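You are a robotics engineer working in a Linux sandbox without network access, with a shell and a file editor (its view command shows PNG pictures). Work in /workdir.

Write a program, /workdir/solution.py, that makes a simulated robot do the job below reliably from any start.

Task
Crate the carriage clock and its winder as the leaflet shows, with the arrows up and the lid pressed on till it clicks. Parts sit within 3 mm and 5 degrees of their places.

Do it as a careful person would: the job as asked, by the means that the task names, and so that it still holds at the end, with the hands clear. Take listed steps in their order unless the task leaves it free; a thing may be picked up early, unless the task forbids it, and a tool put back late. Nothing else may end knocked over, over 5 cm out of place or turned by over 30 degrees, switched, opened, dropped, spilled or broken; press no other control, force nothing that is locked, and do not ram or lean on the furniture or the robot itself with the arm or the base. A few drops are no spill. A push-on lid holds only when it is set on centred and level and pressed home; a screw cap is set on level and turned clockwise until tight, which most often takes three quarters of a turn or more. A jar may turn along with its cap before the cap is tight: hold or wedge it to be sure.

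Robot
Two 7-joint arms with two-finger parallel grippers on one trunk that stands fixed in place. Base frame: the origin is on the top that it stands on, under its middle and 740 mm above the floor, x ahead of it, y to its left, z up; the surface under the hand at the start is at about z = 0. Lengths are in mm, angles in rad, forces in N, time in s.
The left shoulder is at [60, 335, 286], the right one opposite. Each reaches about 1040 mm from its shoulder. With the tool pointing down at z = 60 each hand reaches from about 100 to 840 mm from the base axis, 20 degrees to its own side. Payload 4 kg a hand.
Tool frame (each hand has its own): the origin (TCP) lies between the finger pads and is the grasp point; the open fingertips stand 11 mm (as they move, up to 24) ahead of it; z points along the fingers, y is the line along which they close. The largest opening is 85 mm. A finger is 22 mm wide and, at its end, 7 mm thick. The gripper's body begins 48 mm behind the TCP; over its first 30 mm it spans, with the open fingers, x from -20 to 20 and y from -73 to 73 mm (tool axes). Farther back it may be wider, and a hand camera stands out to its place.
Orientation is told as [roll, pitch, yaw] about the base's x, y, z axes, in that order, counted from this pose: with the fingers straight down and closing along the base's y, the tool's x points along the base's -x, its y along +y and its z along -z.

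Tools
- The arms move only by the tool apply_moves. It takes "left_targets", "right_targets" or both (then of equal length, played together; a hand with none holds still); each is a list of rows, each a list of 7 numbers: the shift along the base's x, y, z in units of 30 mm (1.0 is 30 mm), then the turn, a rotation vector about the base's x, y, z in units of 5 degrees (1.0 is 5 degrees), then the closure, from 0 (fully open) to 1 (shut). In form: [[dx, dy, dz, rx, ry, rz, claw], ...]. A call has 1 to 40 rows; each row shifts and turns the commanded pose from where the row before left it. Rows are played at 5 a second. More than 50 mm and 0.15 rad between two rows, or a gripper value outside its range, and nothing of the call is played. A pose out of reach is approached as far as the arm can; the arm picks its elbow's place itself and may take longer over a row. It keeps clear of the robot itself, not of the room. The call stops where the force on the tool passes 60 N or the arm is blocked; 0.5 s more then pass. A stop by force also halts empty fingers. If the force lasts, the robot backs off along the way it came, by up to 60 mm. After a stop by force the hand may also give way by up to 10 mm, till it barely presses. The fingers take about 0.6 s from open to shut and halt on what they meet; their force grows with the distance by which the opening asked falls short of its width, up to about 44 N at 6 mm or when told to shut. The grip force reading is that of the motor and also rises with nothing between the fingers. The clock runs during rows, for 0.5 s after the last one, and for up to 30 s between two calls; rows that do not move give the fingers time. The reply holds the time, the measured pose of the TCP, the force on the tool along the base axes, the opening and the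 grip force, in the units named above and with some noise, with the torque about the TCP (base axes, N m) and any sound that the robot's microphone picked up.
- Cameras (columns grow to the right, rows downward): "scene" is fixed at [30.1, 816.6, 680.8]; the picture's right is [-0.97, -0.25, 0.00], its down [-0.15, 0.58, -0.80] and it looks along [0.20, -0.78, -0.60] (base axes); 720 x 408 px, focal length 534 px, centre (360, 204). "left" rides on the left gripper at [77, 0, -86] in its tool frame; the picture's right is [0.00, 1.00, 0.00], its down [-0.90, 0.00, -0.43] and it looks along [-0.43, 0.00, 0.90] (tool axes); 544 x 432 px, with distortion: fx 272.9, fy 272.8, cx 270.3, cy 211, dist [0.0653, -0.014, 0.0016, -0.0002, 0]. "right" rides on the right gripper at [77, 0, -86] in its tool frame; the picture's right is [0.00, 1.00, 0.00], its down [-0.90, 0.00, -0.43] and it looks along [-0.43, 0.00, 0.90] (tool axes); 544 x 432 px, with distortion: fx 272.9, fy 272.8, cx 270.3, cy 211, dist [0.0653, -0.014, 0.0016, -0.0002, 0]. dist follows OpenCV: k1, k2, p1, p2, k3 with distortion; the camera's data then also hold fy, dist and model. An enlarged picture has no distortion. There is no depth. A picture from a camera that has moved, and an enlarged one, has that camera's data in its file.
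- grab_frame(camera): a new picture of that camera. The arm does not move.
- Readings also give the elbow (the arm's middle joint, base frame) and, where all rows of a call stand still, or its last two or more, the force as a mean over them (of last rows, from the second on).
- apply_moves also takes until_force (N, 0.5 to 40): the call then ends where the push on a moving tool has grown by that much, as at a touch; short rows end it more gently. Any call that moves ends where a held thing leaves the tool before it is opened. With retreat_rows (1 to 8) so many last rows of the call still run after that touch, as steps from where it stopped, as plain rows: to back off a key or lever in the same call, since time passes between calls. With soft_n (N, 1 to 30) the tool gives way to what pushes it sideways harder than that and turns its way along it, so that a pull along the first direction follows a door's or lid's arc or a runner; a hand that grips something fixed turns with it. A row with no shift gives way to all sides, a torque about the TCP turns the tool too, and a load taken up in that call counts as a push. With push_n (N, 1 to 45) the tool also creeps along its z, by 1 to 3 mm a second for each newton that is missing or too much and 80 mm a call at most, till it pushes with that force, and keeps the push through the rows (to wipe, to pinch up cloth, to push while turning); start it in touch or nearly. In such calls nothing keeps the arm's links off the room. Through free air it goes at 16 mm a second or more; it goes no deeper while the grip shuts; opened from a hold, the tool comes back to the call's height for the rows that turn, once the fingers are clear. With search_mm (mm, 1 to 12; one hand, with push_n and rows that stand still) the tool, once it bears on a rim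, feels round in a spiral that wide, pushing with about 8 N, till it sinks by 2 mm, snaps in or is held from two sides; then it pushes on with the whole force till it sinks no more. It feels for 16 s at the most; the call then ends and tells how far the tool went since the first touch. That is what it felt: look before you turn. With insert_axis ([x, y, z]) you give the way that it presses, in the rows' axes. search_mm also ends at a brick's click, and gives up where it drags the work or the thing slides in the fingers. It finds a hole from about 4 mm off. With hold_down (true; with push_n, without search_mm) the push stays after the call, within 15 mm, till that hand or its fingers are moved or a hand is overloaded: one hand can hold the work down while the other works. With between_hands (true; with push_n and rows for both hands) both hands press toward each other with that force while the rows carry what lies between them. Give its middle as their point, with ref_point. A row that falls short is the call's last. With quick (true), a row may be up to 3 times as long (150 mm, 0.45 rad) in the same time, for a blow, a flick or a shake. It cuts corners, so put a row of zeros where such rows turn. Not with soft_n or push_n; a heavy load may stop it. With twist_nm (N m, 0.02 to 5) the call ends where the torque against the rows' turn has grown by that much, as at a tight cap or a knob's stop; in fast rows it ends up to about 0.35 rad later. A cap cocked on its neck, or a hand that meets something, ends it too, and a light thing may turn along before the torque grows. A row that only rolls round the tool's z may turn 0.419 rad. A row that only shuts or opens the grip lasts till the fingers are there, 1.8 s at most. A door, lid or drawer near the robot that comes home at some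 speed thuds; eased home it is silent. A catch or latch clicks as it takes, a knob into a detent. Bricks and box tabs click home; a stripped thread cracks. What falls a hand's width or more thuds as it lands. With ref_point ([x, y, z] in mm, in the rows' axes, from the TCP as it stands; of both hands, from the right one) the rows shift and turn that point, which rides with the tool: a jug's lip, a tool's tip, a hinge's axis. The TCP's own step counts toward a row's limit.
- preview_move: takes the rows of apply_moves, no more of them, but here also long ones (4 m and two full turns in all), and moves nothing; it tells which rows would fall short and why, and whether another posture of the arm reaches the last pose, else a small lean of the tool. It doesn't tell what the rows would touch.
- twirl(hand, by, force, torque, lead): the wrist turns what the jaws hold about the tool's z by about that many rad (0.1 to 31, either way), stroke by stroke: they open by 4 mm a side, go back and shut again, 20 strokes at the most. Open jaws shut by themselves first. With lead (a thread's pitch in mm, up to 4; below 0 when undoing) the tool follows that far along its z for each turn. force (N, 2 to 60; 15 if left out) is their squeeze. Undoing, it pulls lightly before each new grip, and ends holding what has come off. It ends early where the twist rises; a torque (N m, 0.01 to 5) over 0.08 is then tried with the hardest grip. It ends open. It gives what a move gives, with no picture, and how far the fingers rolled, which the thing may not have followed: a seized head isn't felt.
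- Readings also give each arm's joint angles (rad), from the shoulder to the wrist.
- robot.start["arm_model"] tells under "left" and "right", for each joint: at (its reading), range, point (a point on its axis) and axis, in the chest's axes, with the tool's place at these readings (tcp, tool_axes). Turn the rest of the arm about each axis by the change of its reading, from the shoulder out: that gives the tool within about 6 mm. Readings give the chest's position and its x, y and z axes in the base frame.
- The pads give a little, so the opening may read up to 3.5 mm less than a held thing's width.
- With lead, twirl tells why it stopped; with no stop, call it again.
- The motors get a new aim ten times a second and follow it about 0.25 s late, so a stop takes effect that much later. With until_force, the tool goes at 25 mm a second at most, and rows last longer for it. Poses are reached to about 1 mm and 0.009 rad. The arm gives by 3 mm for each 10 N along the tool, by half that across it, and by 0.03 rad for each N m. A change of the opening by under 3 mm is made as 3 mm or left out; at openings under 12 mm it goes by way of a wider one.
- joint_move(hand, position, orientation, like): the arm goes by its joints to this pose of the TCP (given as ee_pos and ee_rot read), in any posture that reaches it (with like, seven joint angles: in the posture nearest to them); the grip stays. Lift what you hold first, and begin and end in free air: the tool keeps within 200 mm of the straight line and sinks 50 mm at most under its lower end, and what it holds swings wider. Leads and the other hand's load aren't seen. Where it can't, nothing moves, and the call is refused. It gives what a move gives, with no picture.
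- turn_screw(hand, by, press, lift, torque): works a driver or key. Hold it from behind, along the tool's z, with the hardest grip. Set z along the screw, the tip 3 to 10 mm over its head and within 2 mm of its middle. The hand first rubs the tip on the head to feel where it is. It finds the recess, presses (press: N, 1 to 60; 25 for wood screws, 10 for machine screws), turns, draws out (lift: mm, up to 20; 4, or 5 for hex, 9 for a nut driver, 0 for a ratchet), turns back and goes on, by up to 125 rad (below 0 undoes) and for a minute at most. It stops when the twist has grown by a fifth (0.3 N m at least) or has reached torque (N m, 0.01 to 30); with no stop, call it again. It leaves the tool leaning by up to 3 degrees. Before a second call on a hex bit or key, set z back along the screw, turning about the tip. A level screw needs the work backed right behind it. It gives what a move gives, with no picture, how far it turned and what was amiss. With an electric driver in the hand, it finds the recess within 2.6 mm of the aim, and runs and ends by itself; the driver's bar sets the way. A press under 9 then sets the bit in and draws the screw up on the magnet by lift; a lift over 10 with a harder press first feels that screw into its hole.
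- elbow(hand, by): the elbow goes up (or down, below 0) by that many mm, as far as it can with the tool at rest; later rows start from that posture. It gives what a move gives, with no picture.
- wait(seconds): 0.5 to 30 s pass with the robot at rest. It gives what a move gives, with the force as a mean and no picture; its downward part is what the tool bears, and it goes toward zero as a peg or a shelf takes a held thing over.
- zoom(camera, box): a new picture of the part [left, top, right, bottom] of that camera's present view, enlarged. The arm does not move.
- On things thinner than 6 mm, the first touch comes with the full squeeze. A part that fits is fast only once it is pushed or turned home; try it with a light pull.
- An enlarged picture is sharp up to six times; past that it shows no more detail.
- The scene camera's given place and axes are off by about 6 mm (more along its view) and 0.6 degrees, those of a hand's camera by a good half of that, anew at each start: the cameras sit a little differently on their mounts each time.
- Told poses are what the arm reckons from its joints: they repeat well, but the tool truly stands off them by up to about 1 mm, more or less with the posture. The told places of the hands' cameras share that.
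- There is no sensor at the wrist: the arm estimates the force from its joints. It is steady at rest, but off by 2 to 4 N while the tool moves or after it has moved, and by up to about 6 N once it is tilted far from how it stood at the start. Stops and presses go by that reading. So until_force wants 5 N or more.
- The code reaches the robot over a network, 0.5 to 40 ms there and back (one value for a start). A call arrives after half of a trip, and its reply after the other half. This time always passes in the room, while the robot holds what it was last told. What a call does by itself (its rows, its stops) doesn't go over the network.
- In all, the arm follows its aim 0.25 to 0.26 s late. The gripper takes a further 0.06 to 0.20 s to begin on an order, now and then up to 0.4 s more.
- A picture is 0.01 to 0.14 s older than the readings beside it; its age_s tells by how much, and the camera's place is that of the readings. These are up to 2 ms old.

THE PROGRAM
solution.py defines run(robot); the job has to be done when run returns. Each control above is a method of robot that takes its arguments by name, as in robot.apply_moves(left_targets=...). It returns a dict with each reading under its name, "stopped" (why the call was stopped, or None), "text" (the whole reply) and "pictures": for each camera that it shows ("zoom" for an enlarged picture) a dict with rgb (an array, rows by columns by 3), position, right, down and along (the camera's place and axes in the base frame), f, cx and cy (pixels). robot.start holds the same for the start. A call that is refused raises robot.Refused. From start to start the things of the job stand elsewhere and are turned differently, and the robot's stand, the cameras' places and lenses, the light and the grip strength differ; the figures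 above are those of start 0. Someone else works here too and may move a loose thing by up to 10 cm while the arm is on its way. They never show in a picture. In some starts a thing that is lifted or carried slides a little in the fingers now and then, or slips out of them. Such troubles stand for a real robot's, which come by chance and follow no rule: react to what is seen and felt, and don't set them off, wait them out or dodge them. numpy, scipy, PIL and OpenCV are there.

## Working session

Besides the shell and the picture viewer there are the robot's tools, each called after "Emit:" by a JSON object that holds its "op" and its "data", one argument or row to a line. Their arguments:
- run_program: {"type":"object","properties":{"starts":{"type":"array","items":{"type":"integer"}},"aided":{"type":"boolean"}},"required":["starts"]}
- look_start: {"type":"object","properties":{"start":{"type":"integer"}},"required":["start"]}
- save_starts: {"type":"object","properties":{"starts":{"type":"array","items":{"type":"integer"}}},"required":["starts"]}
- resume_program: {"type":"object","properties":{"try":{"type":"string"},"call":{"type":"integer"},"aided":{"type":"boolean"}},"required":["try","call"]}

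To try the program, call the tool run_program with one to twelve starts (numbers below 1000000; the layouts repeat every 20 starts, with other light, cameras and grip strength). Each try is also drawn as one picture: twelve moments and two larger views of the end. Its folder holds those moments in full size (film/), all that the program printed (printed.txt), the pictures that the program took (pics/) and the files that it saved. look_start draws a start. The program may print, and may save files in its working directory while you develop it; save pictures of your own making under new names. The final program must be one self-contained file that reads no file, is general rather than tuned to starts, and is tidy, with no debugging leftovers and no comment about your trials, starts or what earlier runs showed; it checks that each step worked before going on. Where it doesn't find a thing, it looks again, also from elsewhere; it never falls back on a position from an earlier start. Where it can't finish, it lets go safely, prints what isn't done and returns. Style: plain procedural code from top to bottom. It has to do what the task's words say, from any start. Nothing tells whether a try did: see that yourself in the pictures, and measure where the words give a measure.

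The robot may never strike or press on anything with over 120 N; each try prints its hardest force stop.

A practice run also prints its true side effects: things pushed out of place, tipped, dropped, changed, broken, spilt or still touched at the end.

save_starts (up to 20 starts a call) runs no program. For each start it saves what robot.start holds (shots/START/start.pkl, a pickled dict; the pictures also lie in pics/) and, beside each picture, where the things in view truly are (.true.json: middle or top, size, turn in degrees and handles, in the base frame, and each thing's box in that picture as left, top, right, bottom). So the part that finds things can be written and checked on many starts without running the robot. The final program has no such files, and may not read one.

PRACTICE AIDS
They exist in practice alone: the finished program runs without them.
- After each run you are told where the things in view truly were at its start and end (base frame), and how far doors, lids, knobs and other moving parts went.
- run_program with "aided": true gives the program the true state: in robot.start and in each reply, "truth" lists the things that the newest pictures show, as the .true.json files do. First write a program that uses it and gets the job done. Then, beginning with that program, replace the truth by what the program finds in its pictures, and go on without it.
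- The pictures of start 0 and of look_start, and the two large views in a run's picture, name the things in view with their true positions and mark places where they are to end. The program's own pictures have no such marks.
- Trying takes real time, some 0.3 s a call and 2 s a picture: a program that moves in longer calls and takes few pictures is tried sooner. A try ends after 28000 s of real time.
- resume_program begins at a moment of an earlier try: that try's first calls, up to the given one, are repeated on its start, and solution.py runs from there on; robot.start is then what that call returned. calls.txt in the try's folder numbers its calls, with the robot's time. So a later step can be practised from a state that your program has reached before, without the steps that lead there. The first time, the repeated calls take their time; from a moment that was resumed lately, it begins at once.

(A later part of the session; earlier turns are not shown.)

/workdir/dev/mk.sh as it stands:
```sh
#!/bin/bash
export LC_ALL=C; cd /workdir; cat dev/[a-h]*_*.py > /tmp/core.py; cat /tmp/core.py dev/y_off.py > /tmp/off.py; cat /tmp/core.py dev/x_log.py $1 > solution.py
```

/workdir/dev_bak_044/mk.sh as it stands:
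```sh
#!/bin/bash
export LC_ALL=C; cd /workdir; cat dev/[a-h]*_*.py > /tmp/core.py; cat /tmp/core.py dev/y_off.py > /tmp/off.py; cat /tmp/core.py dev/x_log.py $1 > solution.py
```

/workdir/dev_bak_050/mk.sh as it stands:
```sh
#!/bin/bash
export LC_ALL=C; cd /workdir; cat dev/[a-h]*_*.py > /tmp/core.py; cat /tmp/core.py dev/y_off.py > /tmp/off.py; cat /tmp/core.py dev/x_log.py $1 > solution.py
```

Emit:
{"op": "run_program", "data": {
  "starts": [160,164,167,169]
}}

```text
start 160: the program ran to its end; ended at 428 s after 282 calls; force stops 0; side effects: none; picture: runs/053_start160/film.png
truly, at the start (base frame, mm): foam bed middle [290.0, 240.0, 29.0], turned -90.0 degrees; carriage clock middle [430.0, 413.0, 50.0], turned 91.0 degrees; clock winder middle [200.0, 375.0, 43.0], turned -90.0 degrees; foam cap middle [152.0, 8.0, 26.0], turned 36.0 degrees; corner post middle [385.0, 200.0, 78.0], turned -90.0 degrees; corner post middle [385.0, 265.0, 78.0], turned -90.0 degrees; corner post middle [385.0, 330.0, 78.0], turned -90.0 degrees; corner post middle [385.0, 395.0, 78.0], turned -90.0 degrees; long panel middle [400.0, -180.0, 61.0], turned -90.0 degrees; short panel middle [400.0, -325.0, 61.0], turned -90.0 degrees; long panel middle [345.0, -180.0, 61.0], turned -90.0 degrees; short panel middle [345.0, -325.0, 61.0], turned -90.0 degrees; crate lid middle [225.0, -333.0, 31.0], turned -139.0 degrees; crate base middle [285.0, 30.0, 37.0], turned -90.0 degrees; crate job board middle [285.0, 30.0, 15.0], turned -90.0 degrees; crate leaflet middle [561.0, 32.0, 133.0], turned -92.0 degrees
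truly, at the end (base frame, mm): foam bed middle [285.0, 30.0, 69.0], turned -90.0 degrees; carriage clock middle [285.0, 29.0, 100.0], turned -90.0 degrees; clock winder middle [200.0, 375.0, 43.0], turned -90.0 degrees; foam cap middle [285.0, 29.0, 135.0], turned 91.0 degrees; corner post middle [385.0, 200.0, 78.0], turned -90.0 degrees; corner post middle [385.0, 265.0, 78.0], turned -90.0 degrees; corner post middle [385.0, 330.0, 78.0], turned -90.0 degrees; corner post middle [385.0, 395.0, 78.0], turned -90.0 degrees; long panel middle [400.0, -180.0, 61.0], turned -90.0 degrees; short panel middle [400.0, -325.0, 61.0], turned -90.0 degrees; long panel middle [345.0, -180.0, 61.0], turned -90.0 degrees; short panel middle [345.0, -325.0, 61.0], turned -90.0 degrees; crate lid middle [225.0, -333.0, 31.0], turned -139.0 degrees; orange t-shirt middle [271.0, -571.0, 32.0], its own corners (two of the hem, then the upper outer ends) [[186.0, -585.0, 2.0], [263.0, -567.0, 1.0], [319.0, -669.0, 1.0], [214.0, -497.0, 1.0]], the middle of its top edge [361.0, -599.0, 2.0], 20% lying open; towel middle [272.0, 686.0, 21.0], its own corners [[236.0, 659.0, 3.0], [322.0, 581.0, 3.0], [301.0, 842.0, 5.0], [138.0, 687.0, 4.0]], 30% lying open
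solution.py:1578: UserWarning: Gimbal lock detected. Setting third angle to zero since it is not possible to uniquely determine all angles.
  wrap('plan',lambda r,name:f"{name} n {len(r[0])} final {r[1]} "+(f"{r[0][0][0]} w {r[0][0][2]} o {r[0][0][3]} slant {slant(state['parts'][name]@r[0][0][1]):.0f}/{slant(r[0][0][4]@r[0][0][1]):.0f} goal {loc(r[0][0][4])}" if r[0] else ''))
The clock is crated and the lid is on.
bed:p clock:p cap:l cap:l cap:l ! cap:l cap:l cap:p t 428 pics 79 cpu 35

start 164: the program ran to its end; ended at 583 s after 345 calls; force stops 0; side effects: none; picture: runs/053_start164/film.png
truly, at the start (base frame, mm): foam bed middle [340.0, 290.0, 29.0], turned -90.0 degrees; carriage clock middle [334.0, 393.0, 50.0], turned 157.0 degrees; foam cap middle [208.0, 203.0, 26.0], turned -97.0 degrees; corner post middle [435.0, 250.0, 78.0], turned -90.0 degrees; corner post middle [435.0, 315.0, 78.0], turned -90.0 degrees; corner post middle [435.0, 380.0, 78.0], turned -90.0 degrees; corner post middle [435.0, 445.0, 78.0], turned -90.0 degrees; long panel middle [450.0, -130.0, 61.0], turned -90.0 degrees; short panel middle [450.0, -275.0, 61.0], turned -90.0 degrees; long panel middle [395.0, -130.0, 61.0], turned -90.0 degrees; short panel middle [395.0, -275.0, 61.0], turned -90.0 degrees; crate lid middle [281.0, -294.0, 31.0], turned -86.0 degrees; crate base middle [335.0, 80.0, 37.0], turned -90.0 degrees; crate job board middle [335.0, 80.0, 15.0], turned -90.0 degrees; crate leaflet middle [608.0, 88.0, 133.0], turned -89.0 degrees
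truly, at the end (base frame, mm): foam bed middle [335.0, 80.0, 69.0], turned -90.0 degrees; carriage clock middle [336.0, 80.0, 100.0], turned -90.0 degrees; foam cap middle [335.0, 81.0, 135.0], turned 90.0 degrees; corner post middle [435.0, 250.0, 78.0], turned -90.0 degrees; corner post middle [435.0, 315.0, 78.0], turned -90.0 degrees; corner post middle [435.0, 380.0, 78.0], turned -90.0 degrees; corner post middle [435.0, 445.0, 78.0], turned -90.0 degrees; long panel middle [450.0, -130.0, 61.0], turned -90.0 degrees; long panel middle [395.0, -130.0, 61.0], turned -90.0 degrees; crate lid middle [281.0, -294.0, 31.0], turned -86.0 degrees; orange t-shirt middle [321.0, -520.0, 32.0], its own corners (two of the hem, then the upper outer ends) [[236.0, -535.0, 2.0], [313.0, -517.0, 1.0], [369.0, -619.0, 1.0], [264.0, -447.0, 1.0]], the middle of its top edge [411.0, -548.0, 2.0], 20% lying open; towel middle [322.0, 736.0, 21.0], its own corners [[286.0, 709.0, 3.0], [371.0, 631.0, 3.0], [350.0, 893.0, 5.0], [188.0, 737.0, 4.0]], 30% lying open
solution.py:1578: UserWarning: Gimbal lock detected. Setting third angle to zero since it is not possible to uniquely determine all angles.
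  wrap('plan',lambda r,name:f"{name} n {len(r[0])} final {r[1]} "+(f"{r[0][0][0]} w {r[0][0][2]} o {r[0][0][3]} slant {slant(state['parts'][name]@r[0][0][1]):.0f}/{slant(r[0][0][4]@r[0][0][1]):.0f} goal {loc(r[0][0][4])}" if r[0] else ''))
The clock is crated and the lid is on.
bed:p clock:l clock:p cap:l cap:l cap:l ! cap:l cap:l cap:l cap:p t 583 pics 93 cpu 47

start 167: the program ran to its end; ended at 262 s after 163 calls; force stops 0; side effects: none; picture: runs/053_start167/film.png
truly, at the start (base frame, mm): foam bed middle [369.0, 201.0, 29.0], turned -77.0 degrees; carriage clock middle [311.0, 323.0, 50.0], turned -17.0 degrees; clock winder middle [250.0, 325.0, 43.0], turned -90.0 degrees; foam cap middle [172.0, 28.0, 23.0], turned -90.0 degrees; corner post middle [435.0, 150.0, 78.0], turned -90.0 degrees; corner post middle [435.0, 215.0, 78.0], turned -90.0 degrees; corner post middle [435.0, 280.0, 78.0], turned -90.0 degrees; corner post middle [435.0, 345.0, 78.0], turned -90.0 degrees; long panel middle [450.0, -230.0, 61.0], turned -90.0 degrees; short panel middle [450.0, -375.0, 61.0], turned -90.0 degrees; long panel middle [395.0, -230.0, 61.0], turned -90.0 degrees; short panel middle [395.0, -375.0, 61.0], turned -90.0 degrees; crate lid middle [239.0, -342.0, 31.0], turned 115.0 degrees; crate leaflet middle [611.0, -15.0, 133.0], turned -90.0 degrees; crate base middle [335.0, -20.0, 37.0], turned -90.0 degrees; crate job board middle [335.0, -20.0, 15.0], turned -90.0 degrees
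truly, at the end (base frame, mm): foam bed middle [335.0, -20.0, 69.0], turned -90.0 degrees; carriage clock middle [335.0, -21.0, 100.0], turned -90.0 degrees; clock winder middle [250.0, 325.0, 43.0], turned -90.0 degrees; foam cap middle [335.0, -20.0, 135.0], turned -90.0 degrees; corner post middle [435.0, 150.0, 78.0], turned -90.0 degrees; corner post middle [435.0, 215.0, 78.0], turned -90.0 degrees; corner post middle [435.0, 280.0, 78.0], turned -90.0 degrees; corner post middle [435.0, 345.0, 78.0], turned -90.0 degrees; long panel middle [450.0, -230.0, 61.0], turned -90.0 degrees; short panel middle [450.0, -375.0, 61.0], turned -90.0 degrees; long panel middle [395.0, -230.0, 61.0], turned -90.0 degrees; short panel middle [395.0, -375.0, 61.0], turned -90.0 degrees; crate lid middle [239.0, -342.0, 31.0], turned 115.0 degrees; orange t-shirt middle [321.0, -621.0, 32.0], its own corners (two of the hem, then the upper outer ends) [[236.0, -635.0, 2.0], [313.0, -617.0, 1.0], [369.0, -719.0, 1.0], [264.0, -547.0, 1.0]], the middle of its top edge [411.0, -649.0, 2.0], 20% lying open; towel middle [322.0, 636.0, 21.0], its own corners [[286.0, 609.0, 3.0], [372.0, 531.0, 3.0], [351.0, 792.0, 5.0], [188.0, 637.0, 4.0]], 30% lying open
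The clock is crated and the lid is on.
bed:p clock:p cap:s cap:s cap:s cap:s cap:s cap:s ! cap:p t 262 pics 55 cpu 29

start 169: the program ran to its end; ended at 575 s after 369 calls; force stops 0; side effects: none; picture: runs/053_start169/film.png
truly, at the start (base frame, mm): foam bed middle [269.0, 308.0, 29.0], turned -4.0 degrees; carriage clock middle [311.0, 415.0, 50.0], turned 90.0 degrees; clock winder middle [200.0, 475.0, 43.0], turned -90.0 degrees; foam cap middle [132.0, 84.0, 26.0], turned -104.0 degrees; corner post middle [385.0, 300.0, 78.0], turned -90.0 degrees; corner post middle [385.0, 365.0, 78.0], turned -90.0 degrees; corner post middle [385.0, 430.0, 78.0], turned -90.0 degrees; corner post middle [385.0, 495.0, 78.0], turned -90.0 degrees; long panel middle [400.0, -80.0, 61.0], turned -90.0 degrees; short panel middle [400.0, -225.0, 61.0], turned -90.0 degrees; long panel middle [345.0, -80.0, 61.0], turned -90.0 degrees; short panel middle [345.0, -225.0, 61.0], turned -90.0 degrees; crate lid middle [135.0, -178.0, 31.0], turned 20.0 degrees; crate base middle [285.0, 130.0, 37.0], turned -90.0 degrees; crate leaflet middle [562.0, 140.0, 133.0], turned -91.0 degrees; crate job board middle [285.0, 130.0, 15.0], turned -90.0 degrees
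truly, at the end (base frame, mm): foam bed middle [286.0, 131.0, 69.0], turned -90.0 degrees; carriage clock middle [286.0, 131.0, 100.0], turned -90.0 degrees; clock winder middle [200.0, 475.0, 43.0], turned -90.0 degrees; foam cap middle [287.0, 131.0, 135.0], turned -90.0 degrees; corner post middle [385.0, 300.0, 78.0], turned -90.0 degrees; corner post middle [385.0, 365.0, 78.0], turned -90.0 degrees; corner post middle [385.0, 430.0, 78.0], turned -90.0 degrees; corner post middle [385.0, 495.0, 78.0], turned -90.0 degrees; long panel middle [400.0, -80.0, 61.0], turned -90.0 degrees; short panel middle [400.0, -225.0, 61.0], turned -90.0 degrees; long panel middle [345.0, -80.0, 61.0], turned -90.0 degrees; short panel middle [345.0, -225.0, 61.0], turned -90.0 degrees; crate lid middle [135.0, -178.0, 31.0], turned 20.0 degrees; orange t-shirt middle [271.0, -470.0, 32.0], its own corners (two of the hem, then the upper outer ends) [[186.0, -485.0, 2.0], [263.0, -467.0, 1.0], [319.0, -569.0, 1.0], [214.0, -397.0, 1.0]], the middle of its top edge [361.0, -498.0, 2.0], 20% lying open; towel middle [272.0, 786.0, 21.0], its own corners [[236.0, 759.0, 3.0], [321.0, 681.0, 3.0], [300.0, 943.0, 5.0], [138.0, 787.0, 4.0]], 30% lying open
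solution.py:1578: UserWarning: Gimbal lock detected. Setting third angle to zero since it is not possible to uniquely determine all angles.
  wrap('plan',lambda r,name:f"{name} n {len(r[0])} final {r[1]} "+(f"{r[0][0][0]} w {r[0][0][2]} o {r[0][0][3]} slant {slant(state['parts'][name]@r[0][0][1]):.0f}/{slant(r[0][0][4]@r[0][0][1]):.0f} goal {loc(r[0][0][4])}" if r[0] else ''))
The clock is crated and the lid is on.
bed:p clock:p cap:l cap:l cap:l cap:l cap:l ! cap:l cap:l cap:p t 575 pics 91 cpu 39
```

```bash
cd /workdir; bash dev/mk.sh /tmp/flipb.py; (python3 dev/y_sim.py "range(20)" "[0,1]" > /tmp/ysim.txt 2>&1 &) ; echo ok
```

```text
ok
```

Emit:
{"op": "run_program", "data": {
  "starts": [163,174]
}}

```text
start 163: the program ran to its end; ended at 301 s after 175 calls; force stops 0; side effects: none; picture: runs/054_start163/film.png
truly, at the start (base frame, mm): foam bed middle [340.0, 240.0, 29.0], turned -90.0 degrees; carriage clock middle [551.0, 387.0, 20.0], turned -100.0 degrees; clock winder middle [250.0, 375.0, 43.0], turned -90.0 degrees; foam cap middle [164.0, 136.0, 22.0], turned -169.0 degrees; corner post middle [435.0, 200.0, 78.0], turned -90.0 degrees; corner post middle [435.0, 265.0, 78.0], turned -90.0 degrees; corner post middle [435.0, 330.0, 78.0], turned -90.0 degrees; corner post middle [435.0, 395.0, 78.0], turned -90.0 degrees; long panel middle [450.0, -180.0, 61.0], turned -90.0 degrees; short panel middle [450.0, -325.0, 61.0], turned -90.0 degrees; long panel middle [395.0, -180.0, 61.0], turned -90.0 degrees; short panel middle [395.0, -325.0, 61.0], turned -90.0 degrees; crate lid middle [278.0, -278.0, 31.0], turned 165.0 degrees; crate leaflet middle [616.0, -52.0, 133.0], turned -90.0 degrees; crate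 base middle [335.0, 30.0, 37.0], turned -90.0 degrees; crate job board middle [335.0, 30.0, 15.0], turned -90.0 degrees
truly, at the end (base frame, mm): foam bed middle [335.0, 30.0, 69.0], turned -90.0 degrees; carriage clock middle [551.0, 387.0, 20.0], turned -100.0 degrees; clock winder middle [250.0, 375.0, 43.0], turned -90.0 degrees; foam cap middle [163.0, 136.0, 22.0], turned -169.0 degrees; corner post middle [435.0, 200.0, 78.0], turned -90.0 degrees; corner post middle [435.0, 265.0, 78.0], turned -90.0 degrees; corner post middle [435.0, 330.0, 78.0], turned -90.0 degrees; corner post middle [435.0, 395.0, 78.0], turned -90.0 degrees; long panel middle [450.0, -180.0, 61.0], turned -90.0 degrees; short panel middle [450.0, -325.0, 61.0], turned -90.0 degrees; long panel middle [395.0, -180.0, 61.0], turned -90.0 degrees; short panel middle [395.0, -325.0, 61.0], turned -90.0 degrees; crate lid middle [278.0, -278.0, 31.0], turned 165.0 degrees; orange t-shirt middle [321.0, -570.0, 32.0], its own corners (two of the hem, then the upper outer ends) [[236.0, -585.0, 2.0], [313.0, -567.0, 1.0], [369.0, -669.0, 1.0], [264.0, -497.0, 1.0]], the middle of its top edge [411.0, -598.0, 2.0], 20% lying open; towel middle [322.0, 686.0, 21.0], its own corners [[286.0, 659.0, 3.0], [371.0, 581.0, 3.0], [350.0, 843.0, 5.0], [188.0, 687.0, 4.0]], 30% lying open
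solution.py:1578: UserWarning: Gimbal lock detected. Setting third angle to zero since it is not possible to uniquely determine all angles.
  wrap('plan',lambda r,name:f"{name} n {len(r[0])} final {r[1]} "+(f"{r[0][0][0]} w {r[0][0][2]} o {r[0][0][3]} slant {slant(state['parts'][name]@r[0][0][1]):.0f}/{slant(r[0][0][4]@r[0][0][1]):.0f} goal {loc(r[0][0][4])}" if r[0] else ''))
The clock is crated and the lid is on.
bed:l bed:l ! bed:l bed:l bed:p t 301 pics 47 cpu 35

start 174: the program ran to its end; ended at 513 s after 253 calls; force stops 0; side effects: none; picture: runs/054_start174/film.png
truly, at the start (base frame, mm): foam bed middle [327.0, 207.0, 29.0], turned 0.0 degrees; carriage clock middle [548.0, 304.0, 20.0], turned 77.0 degrees; clock winder middle [250.0, 325.0, 43.0], turned -90.0 degrees; foam cap middle [190.0, 130.0, 26.0], turned -70.0 degrees; corner post middle [435.0, 150.0, 78.0], turned -90.0 degrees; corner post middle [435.0, 215.0, 78.0], turned -90.0 degrees; corner post middle [435.0, 280.0, 78.0], turned -90.0 degrees; corner post middle [435.0, 345.0, 78.0], turned -90.0 degrees; long panel middle [450.0, -230.0, 61.0], turned -90.0 degrees; short panel middle [450.0, -375.0, 61.0], turned -90.0 degrees; long panel middle [395.0, -230.0, 61.0], turned -90.0 degrees; short panel middle [395.0, -375.0, 61.0], turned -90.0 degrees; crate lid middle [231.0, -350.0, 31.0], turned -16.0 degrees; crate leaflet middle [608.0, 33.0, 133.0], turned -91.0 degrees; crate base middle [335.0, -20.0, 37.0], turned -90.0 degrees; crate job board middle [335.0, -20.0, 15.0], turned -90.0 degrees
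truly, at the end (base frame, mm): foam bed middle [335.0, -20.0, 69.0], turned -90.0 degrees; carriage clock middle [548.0, 304.0, 20.0], turned 77.0 degrees; foam cap middle [190.0, 130.0, 26.0], turned -70.0 degrees; corner post middle [435.0, 150.0, 78.0], turned -90.0 degrees; corner post middle [435.0, 215.0, 78.0], turned -90.0 degrees; corner post middle [435.0, 280.0, 78.0], turned -90.0 degrees; corner post middle [435.0, 345.0, 78.0], turned -90.0 degrees; long panel middle [450.0, -230.0, 61.0], turned -90.0 degrees; short panel middle [450.0, -375.0, 61.0], turned -90.0 degrees; long panel middle [395.0, -230.0, 61.0], turned -90.0 degrees; short panel middle [395.0, -375.0, 61.0], turned -90.0 degrees; crate lid middle [231.0, -350.0, 31.0], turned -16.0 degrees; orange t-shirt middle [321.0, -620.0, 32.0], its own corners (two of the hem, then the upper outer ends) [[236.0, -635.0, 2.0], [313.0, -617.0, 1.0], [369.0, -719.0, 1.0], [264.0, -547.0, 1.0]], the middle of its top edge [411.0, -648.0, 2.0], 20% lying open
solution.py:1578: UserWarning: Gimbal lock detected. Setting third angle to zero since it is not possible to uniquely determine all angles.
  wrap('plan',lambda r,name:f"{name} n {len(r[0])} final {r[1]} "+(f"{r[0][0][0]} w {r[0][0][2]} o {r[0][0][3]} slant {slant(state['parts'][name]@r[0][0][1]):.0f}/{slant(r[0][0][4]@r[0][0][1]):.0f} goal {loc(r[0][0][4])}" if r[0] else ''))
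The clock is crated and the lid is on.
bed:l bed:l bed:l ! bed:l bed:l bed:p t 513 pics 70 cpu 117
```

```bash
cd /workdir; sleep 100; while pgrep -f y_sim.py >/dev/null; do sleep 5; done; cut -c1-230 /tmp/ysim.txt; bash dev/mk.sh; cp /tmp/core.py solution.py; awk 'length>120' solution.py | wc -l; python3 -m pyflakes solution.py 2>&1 | head; diff dev_bak_050/final_050.txt solution.py | head -150
```

```text
0/0 t324 cpu5 inder:l n2 w24 o46 30/30
0/1 t324 cpu5 inder:l n2 w24 o46 30/30
1/0 t272 cpu4 lid:r n12 w22 o44 30/30
1/1 t271 cpu4 lid:r n12 w22 o44 30/30
2/0 t311 cpu4 
2/1 t311 cpu4 
3/0 t379 cpu7 clock:l n112 w62 o84 0/0 [-380, 0, 80] | clock:l n30 w62 o84 45/45 [-380, 0, 90]
3/1 t401 cpu7 clock:l n102 w62 o84 0/0 [180, -20, 125] | clock:r n20 w62 o84 45/45 [-180, 0, 0]
4/0 t317 cpu4 
4/1 t317 cpu4 
5/0 t427 cpu8 inder:l n2 w24 o46 30/30 | clock:l n14 w62 o84 0/0 [180, -40, 122] | clock:r n6 w62 o84 45/45 [-180, 0, 0]
5/1 t366 cpu5 inder:l n2 w24 o46 30/30 | clock:r n6 w62 o70 45/45 [-180, 0, 0]
6/0 t382 cpu6 clock:l n92 w62 o84 0/0 [180, -20, 70] | clock:l n15 w62 o84 45/45 [-380, 0, 90]
6/1 t376 cpu6 clock:l n134 w62 o84 0/0 [180, -20, 70] | clock:l n15 w62 o84 45/45 [-380, 0, 90]
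7/0 t300 cpu4 
7/1 t300 cpu4 
8/0 t334 cpu4 
8/1 t334 cpu4 
9/0 t307 cpu4 
9/1 t306 cpu4 
10/0 t304 cpu4 
10/1 t305 cpu4 
11/0 t302 cpu4 
11/1 t302 cpu4 
12/0 t354 cpu5 
12/1 t354 cpu5 
13/0 t350 cpu4 m cap:r n10 w58 o66 32/30
13/1 t350 cpu4 m cap:r n10 w58 o66 32/30
14/0 t391 cpu7 clock:l n23 w72 o85 15/15 [-180, 0, -13] | clock:r n27 w62 o84 45/45 [180, -40, 45]
14/1 t415 cpu7 clock:l n29 w62 o84 0/0 [180, -40, -58] | clock:r n10 w62 o84 45/45 [-180, 0, 180]
15/0 t293 cpu4 
15/1 t294 cpu4 
16/0 t303 cpu4 
16/1 t303 cpu4 
17/0 t322 cpu3 
17/1 t322 cpu3 
18/0 t341 cpu6 clock:l n196 w62 o84 0/0 [180, -40, 71] | clock:l n34 w62 o84 45/45 [180, -40, 45]
18/1 t337 cpu7 clock:l n185 w62 o84 0/0 [180, -40, 71] | clock:l n34 w62 o84 45/45 [180, -40, 45]
<string>:1459: UserWarning: Gimbal lock detected. Setting third angle to zero since it is not possible to uniquely determine all angles.
<string>:1459: UserWarning: Gimbal lock detected. Setting third angle to zero since it is not possible to uniquely determine all angles.
19/0 t386 cpu7 inder:l n2 w24 o46 30/30 | clock:l n4 w40 o62 13/30 [-380, 0, 0] | clock:l n7 w40 o62 45/45 [160, -100, -90]
19/1 t385 cpu7 inder:l n2 w24 o46 30/30 | clock:l n4 w40 o62 13/30 [-380, 0, 0] | clock:l n7 w40 o62 45/45 [160, -100, -90]
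0
python3.13: No module named pyflakes
69a70,79
> def levelled(frame):
>     """A pose tipped the shortest way to have one of its axes upright."""
>     axis = frame[:3, np.argmax(np.abs(frame[2, :3]))]
>     return pose(frame[:3, 3], Rotation.align_vectors([Z], [axis * np.sign(axis[2])])[0].as_matrix() @ frame[:3, :3])
> 
> 
> def upside_down(frame):
>     return frame[2, 2] < -0.7
> 
> 
184a195,199
> def mouth_of(x, y, z):
>     """The rim of an opening in a part's upper or lower face."""
>     return model((np.ptp(x), np.ptp(y), 1), rounded(0.1, [span(x, y, (z - 0.1, z + 0.1))]))
> 
> 
199c214
< HALF_TURNS = [pose(), spin(180)]
---
> HALF_TURNS, OVER = [pose(), spin(180)], spin(180, X)
226c241
< # holds: closing axis, width and point for the pads, the best first
---
> # hollow: tells its top from its bottom    holds: closing axis, width and point for the pads, the best first
231,233c246,248
<         (118, 58, 30), rounded(0.6, BED), hull=BED, tint=WHITE, rests=UPRIGHT + LEANING, alike=UPRIGHT,
<         twins=HALF_TURNS, mark=model((9, 9, 1), rounded(0.1, [span((42.5, 51.5), (-4.5, 4.5), (14.9, 15.1))])),
<         depth=6, soft=True,
---
>         (118, 58, 30), rounded(0.6, BED), hull=BED, tint=WHITE, rests=UPRIGHT + LEANING + ON_END + [OVER],
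>         alike=UPRIGHT, twins=HALF_TURNS, mark=mouth_of((42.5, 51.5), (-4.5, 4.5), 15),
>         hollow=mouth_of((-32, 32), (-21, 21), 15), depth=6, soft=True,
235c250
<         + [(X, 27, (45.5 * s, 0, 9)) for s in SIDES]),
---
>         + [(X, 27, (45.5 * s, 0, 9)) for s in SIDES] + [(Y, 58, (30 * s, 0, -5)) for s in SIDES]),
239c254,255
<         holds=[(X, 24, (0, 0, z)) for z in (20, 23)] + [(X, 24, (0, y, 16.5)) for y in (-8, 8, -13, 13)]),
---
>         holds=[(X, 24, (0, 0, z)) for z in (20, 23)] + [(X, 24, (0, y, 16.5)) for y in (-8, 8, -13, 13)]
>         + [(Z, 50, (0, y, 0)) for y in (-8, 8, -13, 13)]),
248,249c264,266
<         (84, 58, 23), 0.6, tint=BLUE, rests=UPRIGHT + LEANING, alike=HALF_TURNS, depth=12, soft=True,
<         holds=[(Y, 58, (x, 0, z)) for z in (3, 9) for x in (0, -18, 18)]),
---
>         (84, 58, 23), 0.6, tint=BLUE, rests=UPRIGHT + LEANING + ON_END, alike=HALF_TURNS,
>         hollow=mouth_of((-32, 32), (-21, 21), -11.5), depth=12, soft=True,
>         holds=[(Y, 58, (x, 0, z)) for z in (3, 9, -6) for x in (0, -18, 18)]),
881a899,911
> def lies_flat(name, frame):
>     """Whether a part lies so low that the fingers get hold of it only with their tips on the ground."""
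>     return np.ptp(corners_of(name, frame)[:, 2]) < 18
> 
> 
> def settled(name, frame):
>     """A measured pose, laid level on the ground if the part lies flat: the cameras hardly show its tilt then."""
>     if not lies_flat(name, frame):
>         return frame
>     ground = resting(shape_of(name), levelled(frame)[None])[0, 2, 3]
>     return raised(levelled(frame), np.clip(ground - frame[2, 3], -3, 3))
> 
> 
992a1023,1029
> def evidence(views, mark, frame, blockers, needed):
>     """By how much the views that face a mark on a part's top or bottom confirm more of it than is needed."""
>     facing = [view for view in views if faces(view, frame, np.sign(mark['solids'][0][2]) * Z) > 0.45]
>     _, support, count = fit(facing, mark, frame, (0.4, 0.4, 0.4, 0.3, 0.3, 0.3), blockers)
>     return (support - needed) * min(count / 40, 1)
> 
> 
995a1033,1036
>     if 'hollow' in shape:
>         frame = max((frame, frame @ OVER), key=lambda side: evidence(views, shape['hollow'], side, blockers, 0.35))
>     if 'mark' not in shape or upside_down(frame):
>         return frame
998,999d1038
<         facing = [view for view in views if faces(view, turned, Z) > 0.45]
<         _, mark, count = fit(facing, shape['mark'], turned, (0.4, 0.4, 0.4, 0.3, 0.3, 0.3), blockers)
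1001c1040
<         found.append((body + (mark - 0.55) * min(count / 40, 1) + 0.3 * vote, turned))
---
>         found.append((body + evidence(views, shape['mark'], turned, blockers, 0.55) + 0.3 * vote, turned))
1018c1057,1059
<             return refit(views, name, (3, 3, 4, 3, 3, 3))
---
>             seen = refit(views, name, (3, 3, 4, 3, 3, 3))
>             state['parts'][name] = settled(name, state['parts'][name])
>             return seen
1023c1064
<             frame = right_way_round(views, name, frame) if 'mark' in shape else frame
---
>             frame = right_way_round(views, name, frame)
1025c1066
<                 state['parts'][name] = frame
---
>                 state['parts'][name] = settled(name, frame)
1086c1127
<     costs, chosen, keep = np.full(len(picks), np.inf), np.zeros(len(picks)), slant(picks) < 58
---
>     costs, chosen, keep = np.full(len(picks), np.inf), np.zeros(len(picks)), np.ones(len(picks), bool)
1104a1146
>     reaching, steepest = (47, 62) if lies_flat(name, start) else (58, steepest)
1106c1148
<         keep = (slant(goals[:, None] @ tools) < steepest).any(0)
---
>         keep = (slant(start @ tools) < reaching) & (slant(goals[:, None] @ tools) < steepest).any(0)
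1140c1182,1183
<     A better starting point is upright on a free spot or, failing that too, on a free spot as it lies.
---
>     A better starting point is a free spot with the part upright, or on end if it is upside down. Failing that
>     too, it is a free spot with the part as it lies.
1143,1145c1186,1191
<     stands = 'thin' not in shape
<     goals = state['crate'] @ PARTS[name][1] @ np.array(shape['alike'])
<     onward = free_spots(name, pose()) if stands else goals
---
>     stands = 'thin' not in shape and not lies_flat(name, here)
>     # What lies flat goes in from a slanted hand, turned as the arm allows, and is turned right afterwards.
>     turns = [spin(yaw) for yaw in range(0, 360, 15)] if lies_flat(name, here) else shape['alike']
>     goals = state['crate'] @ PARTS[name][1] @ np.array(turns)
>     attitudes = [spin(90 * s, Y) for s in SIDES] if upside_down(here) else UPRIGHT
>     onward = np.concatenate([free_spots(name, attitude) for attitude in attitudes]) if stands else goals
1153,1154c1199
<     axis = np.argmax(np.abs(here[2, :3]))
<     if axis == 2 and not stands:
---
>     if 'thin' in shape:
1156,1157c1201
<     level = pose(axes=Rotation.align_vectors([Z], [np.eye(3)[axis] * np.sign(here[2, axis])])[0].as_matrix())
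<     spots = free_spots(name, level)
---
>     spots = free_spots(name, pose(axes=levelled(here)[:3, :3]))
1170c1214,1216
<     return refit([look(robot, hand, corners_of(name, margin=20))], name, (2, 2, 1, 1, 1, 2.5))
---
>     seen = refit([look(robot, hand, corners_of(name, margin=20))], name, (2, 2, 1, 1, 1, 2.5))
>     state['parts'][name] = settled(name, state['parts'][name])
>     return seen
1253c1299
<     if np.ptp(corners_of(name)[:, 2]) < 15:     # it lies so flat that the fingertips have to reach down to the mat
---
>     if lies_flat(name, rest):
1302,1305c1348,1352
<     name = state[hand]['load']
<     depth, short = shape_of(name)['depth'], shape_of(name).get('short', 0)
<     if not all(sinks_to(robot, hand, goal, depth - way, 0.5 + way / 4 + depth / 30) for way in (6, 12) if way <= depth):
<         return False
---
>     arm, name = state[hand], state[hand]['load']
```

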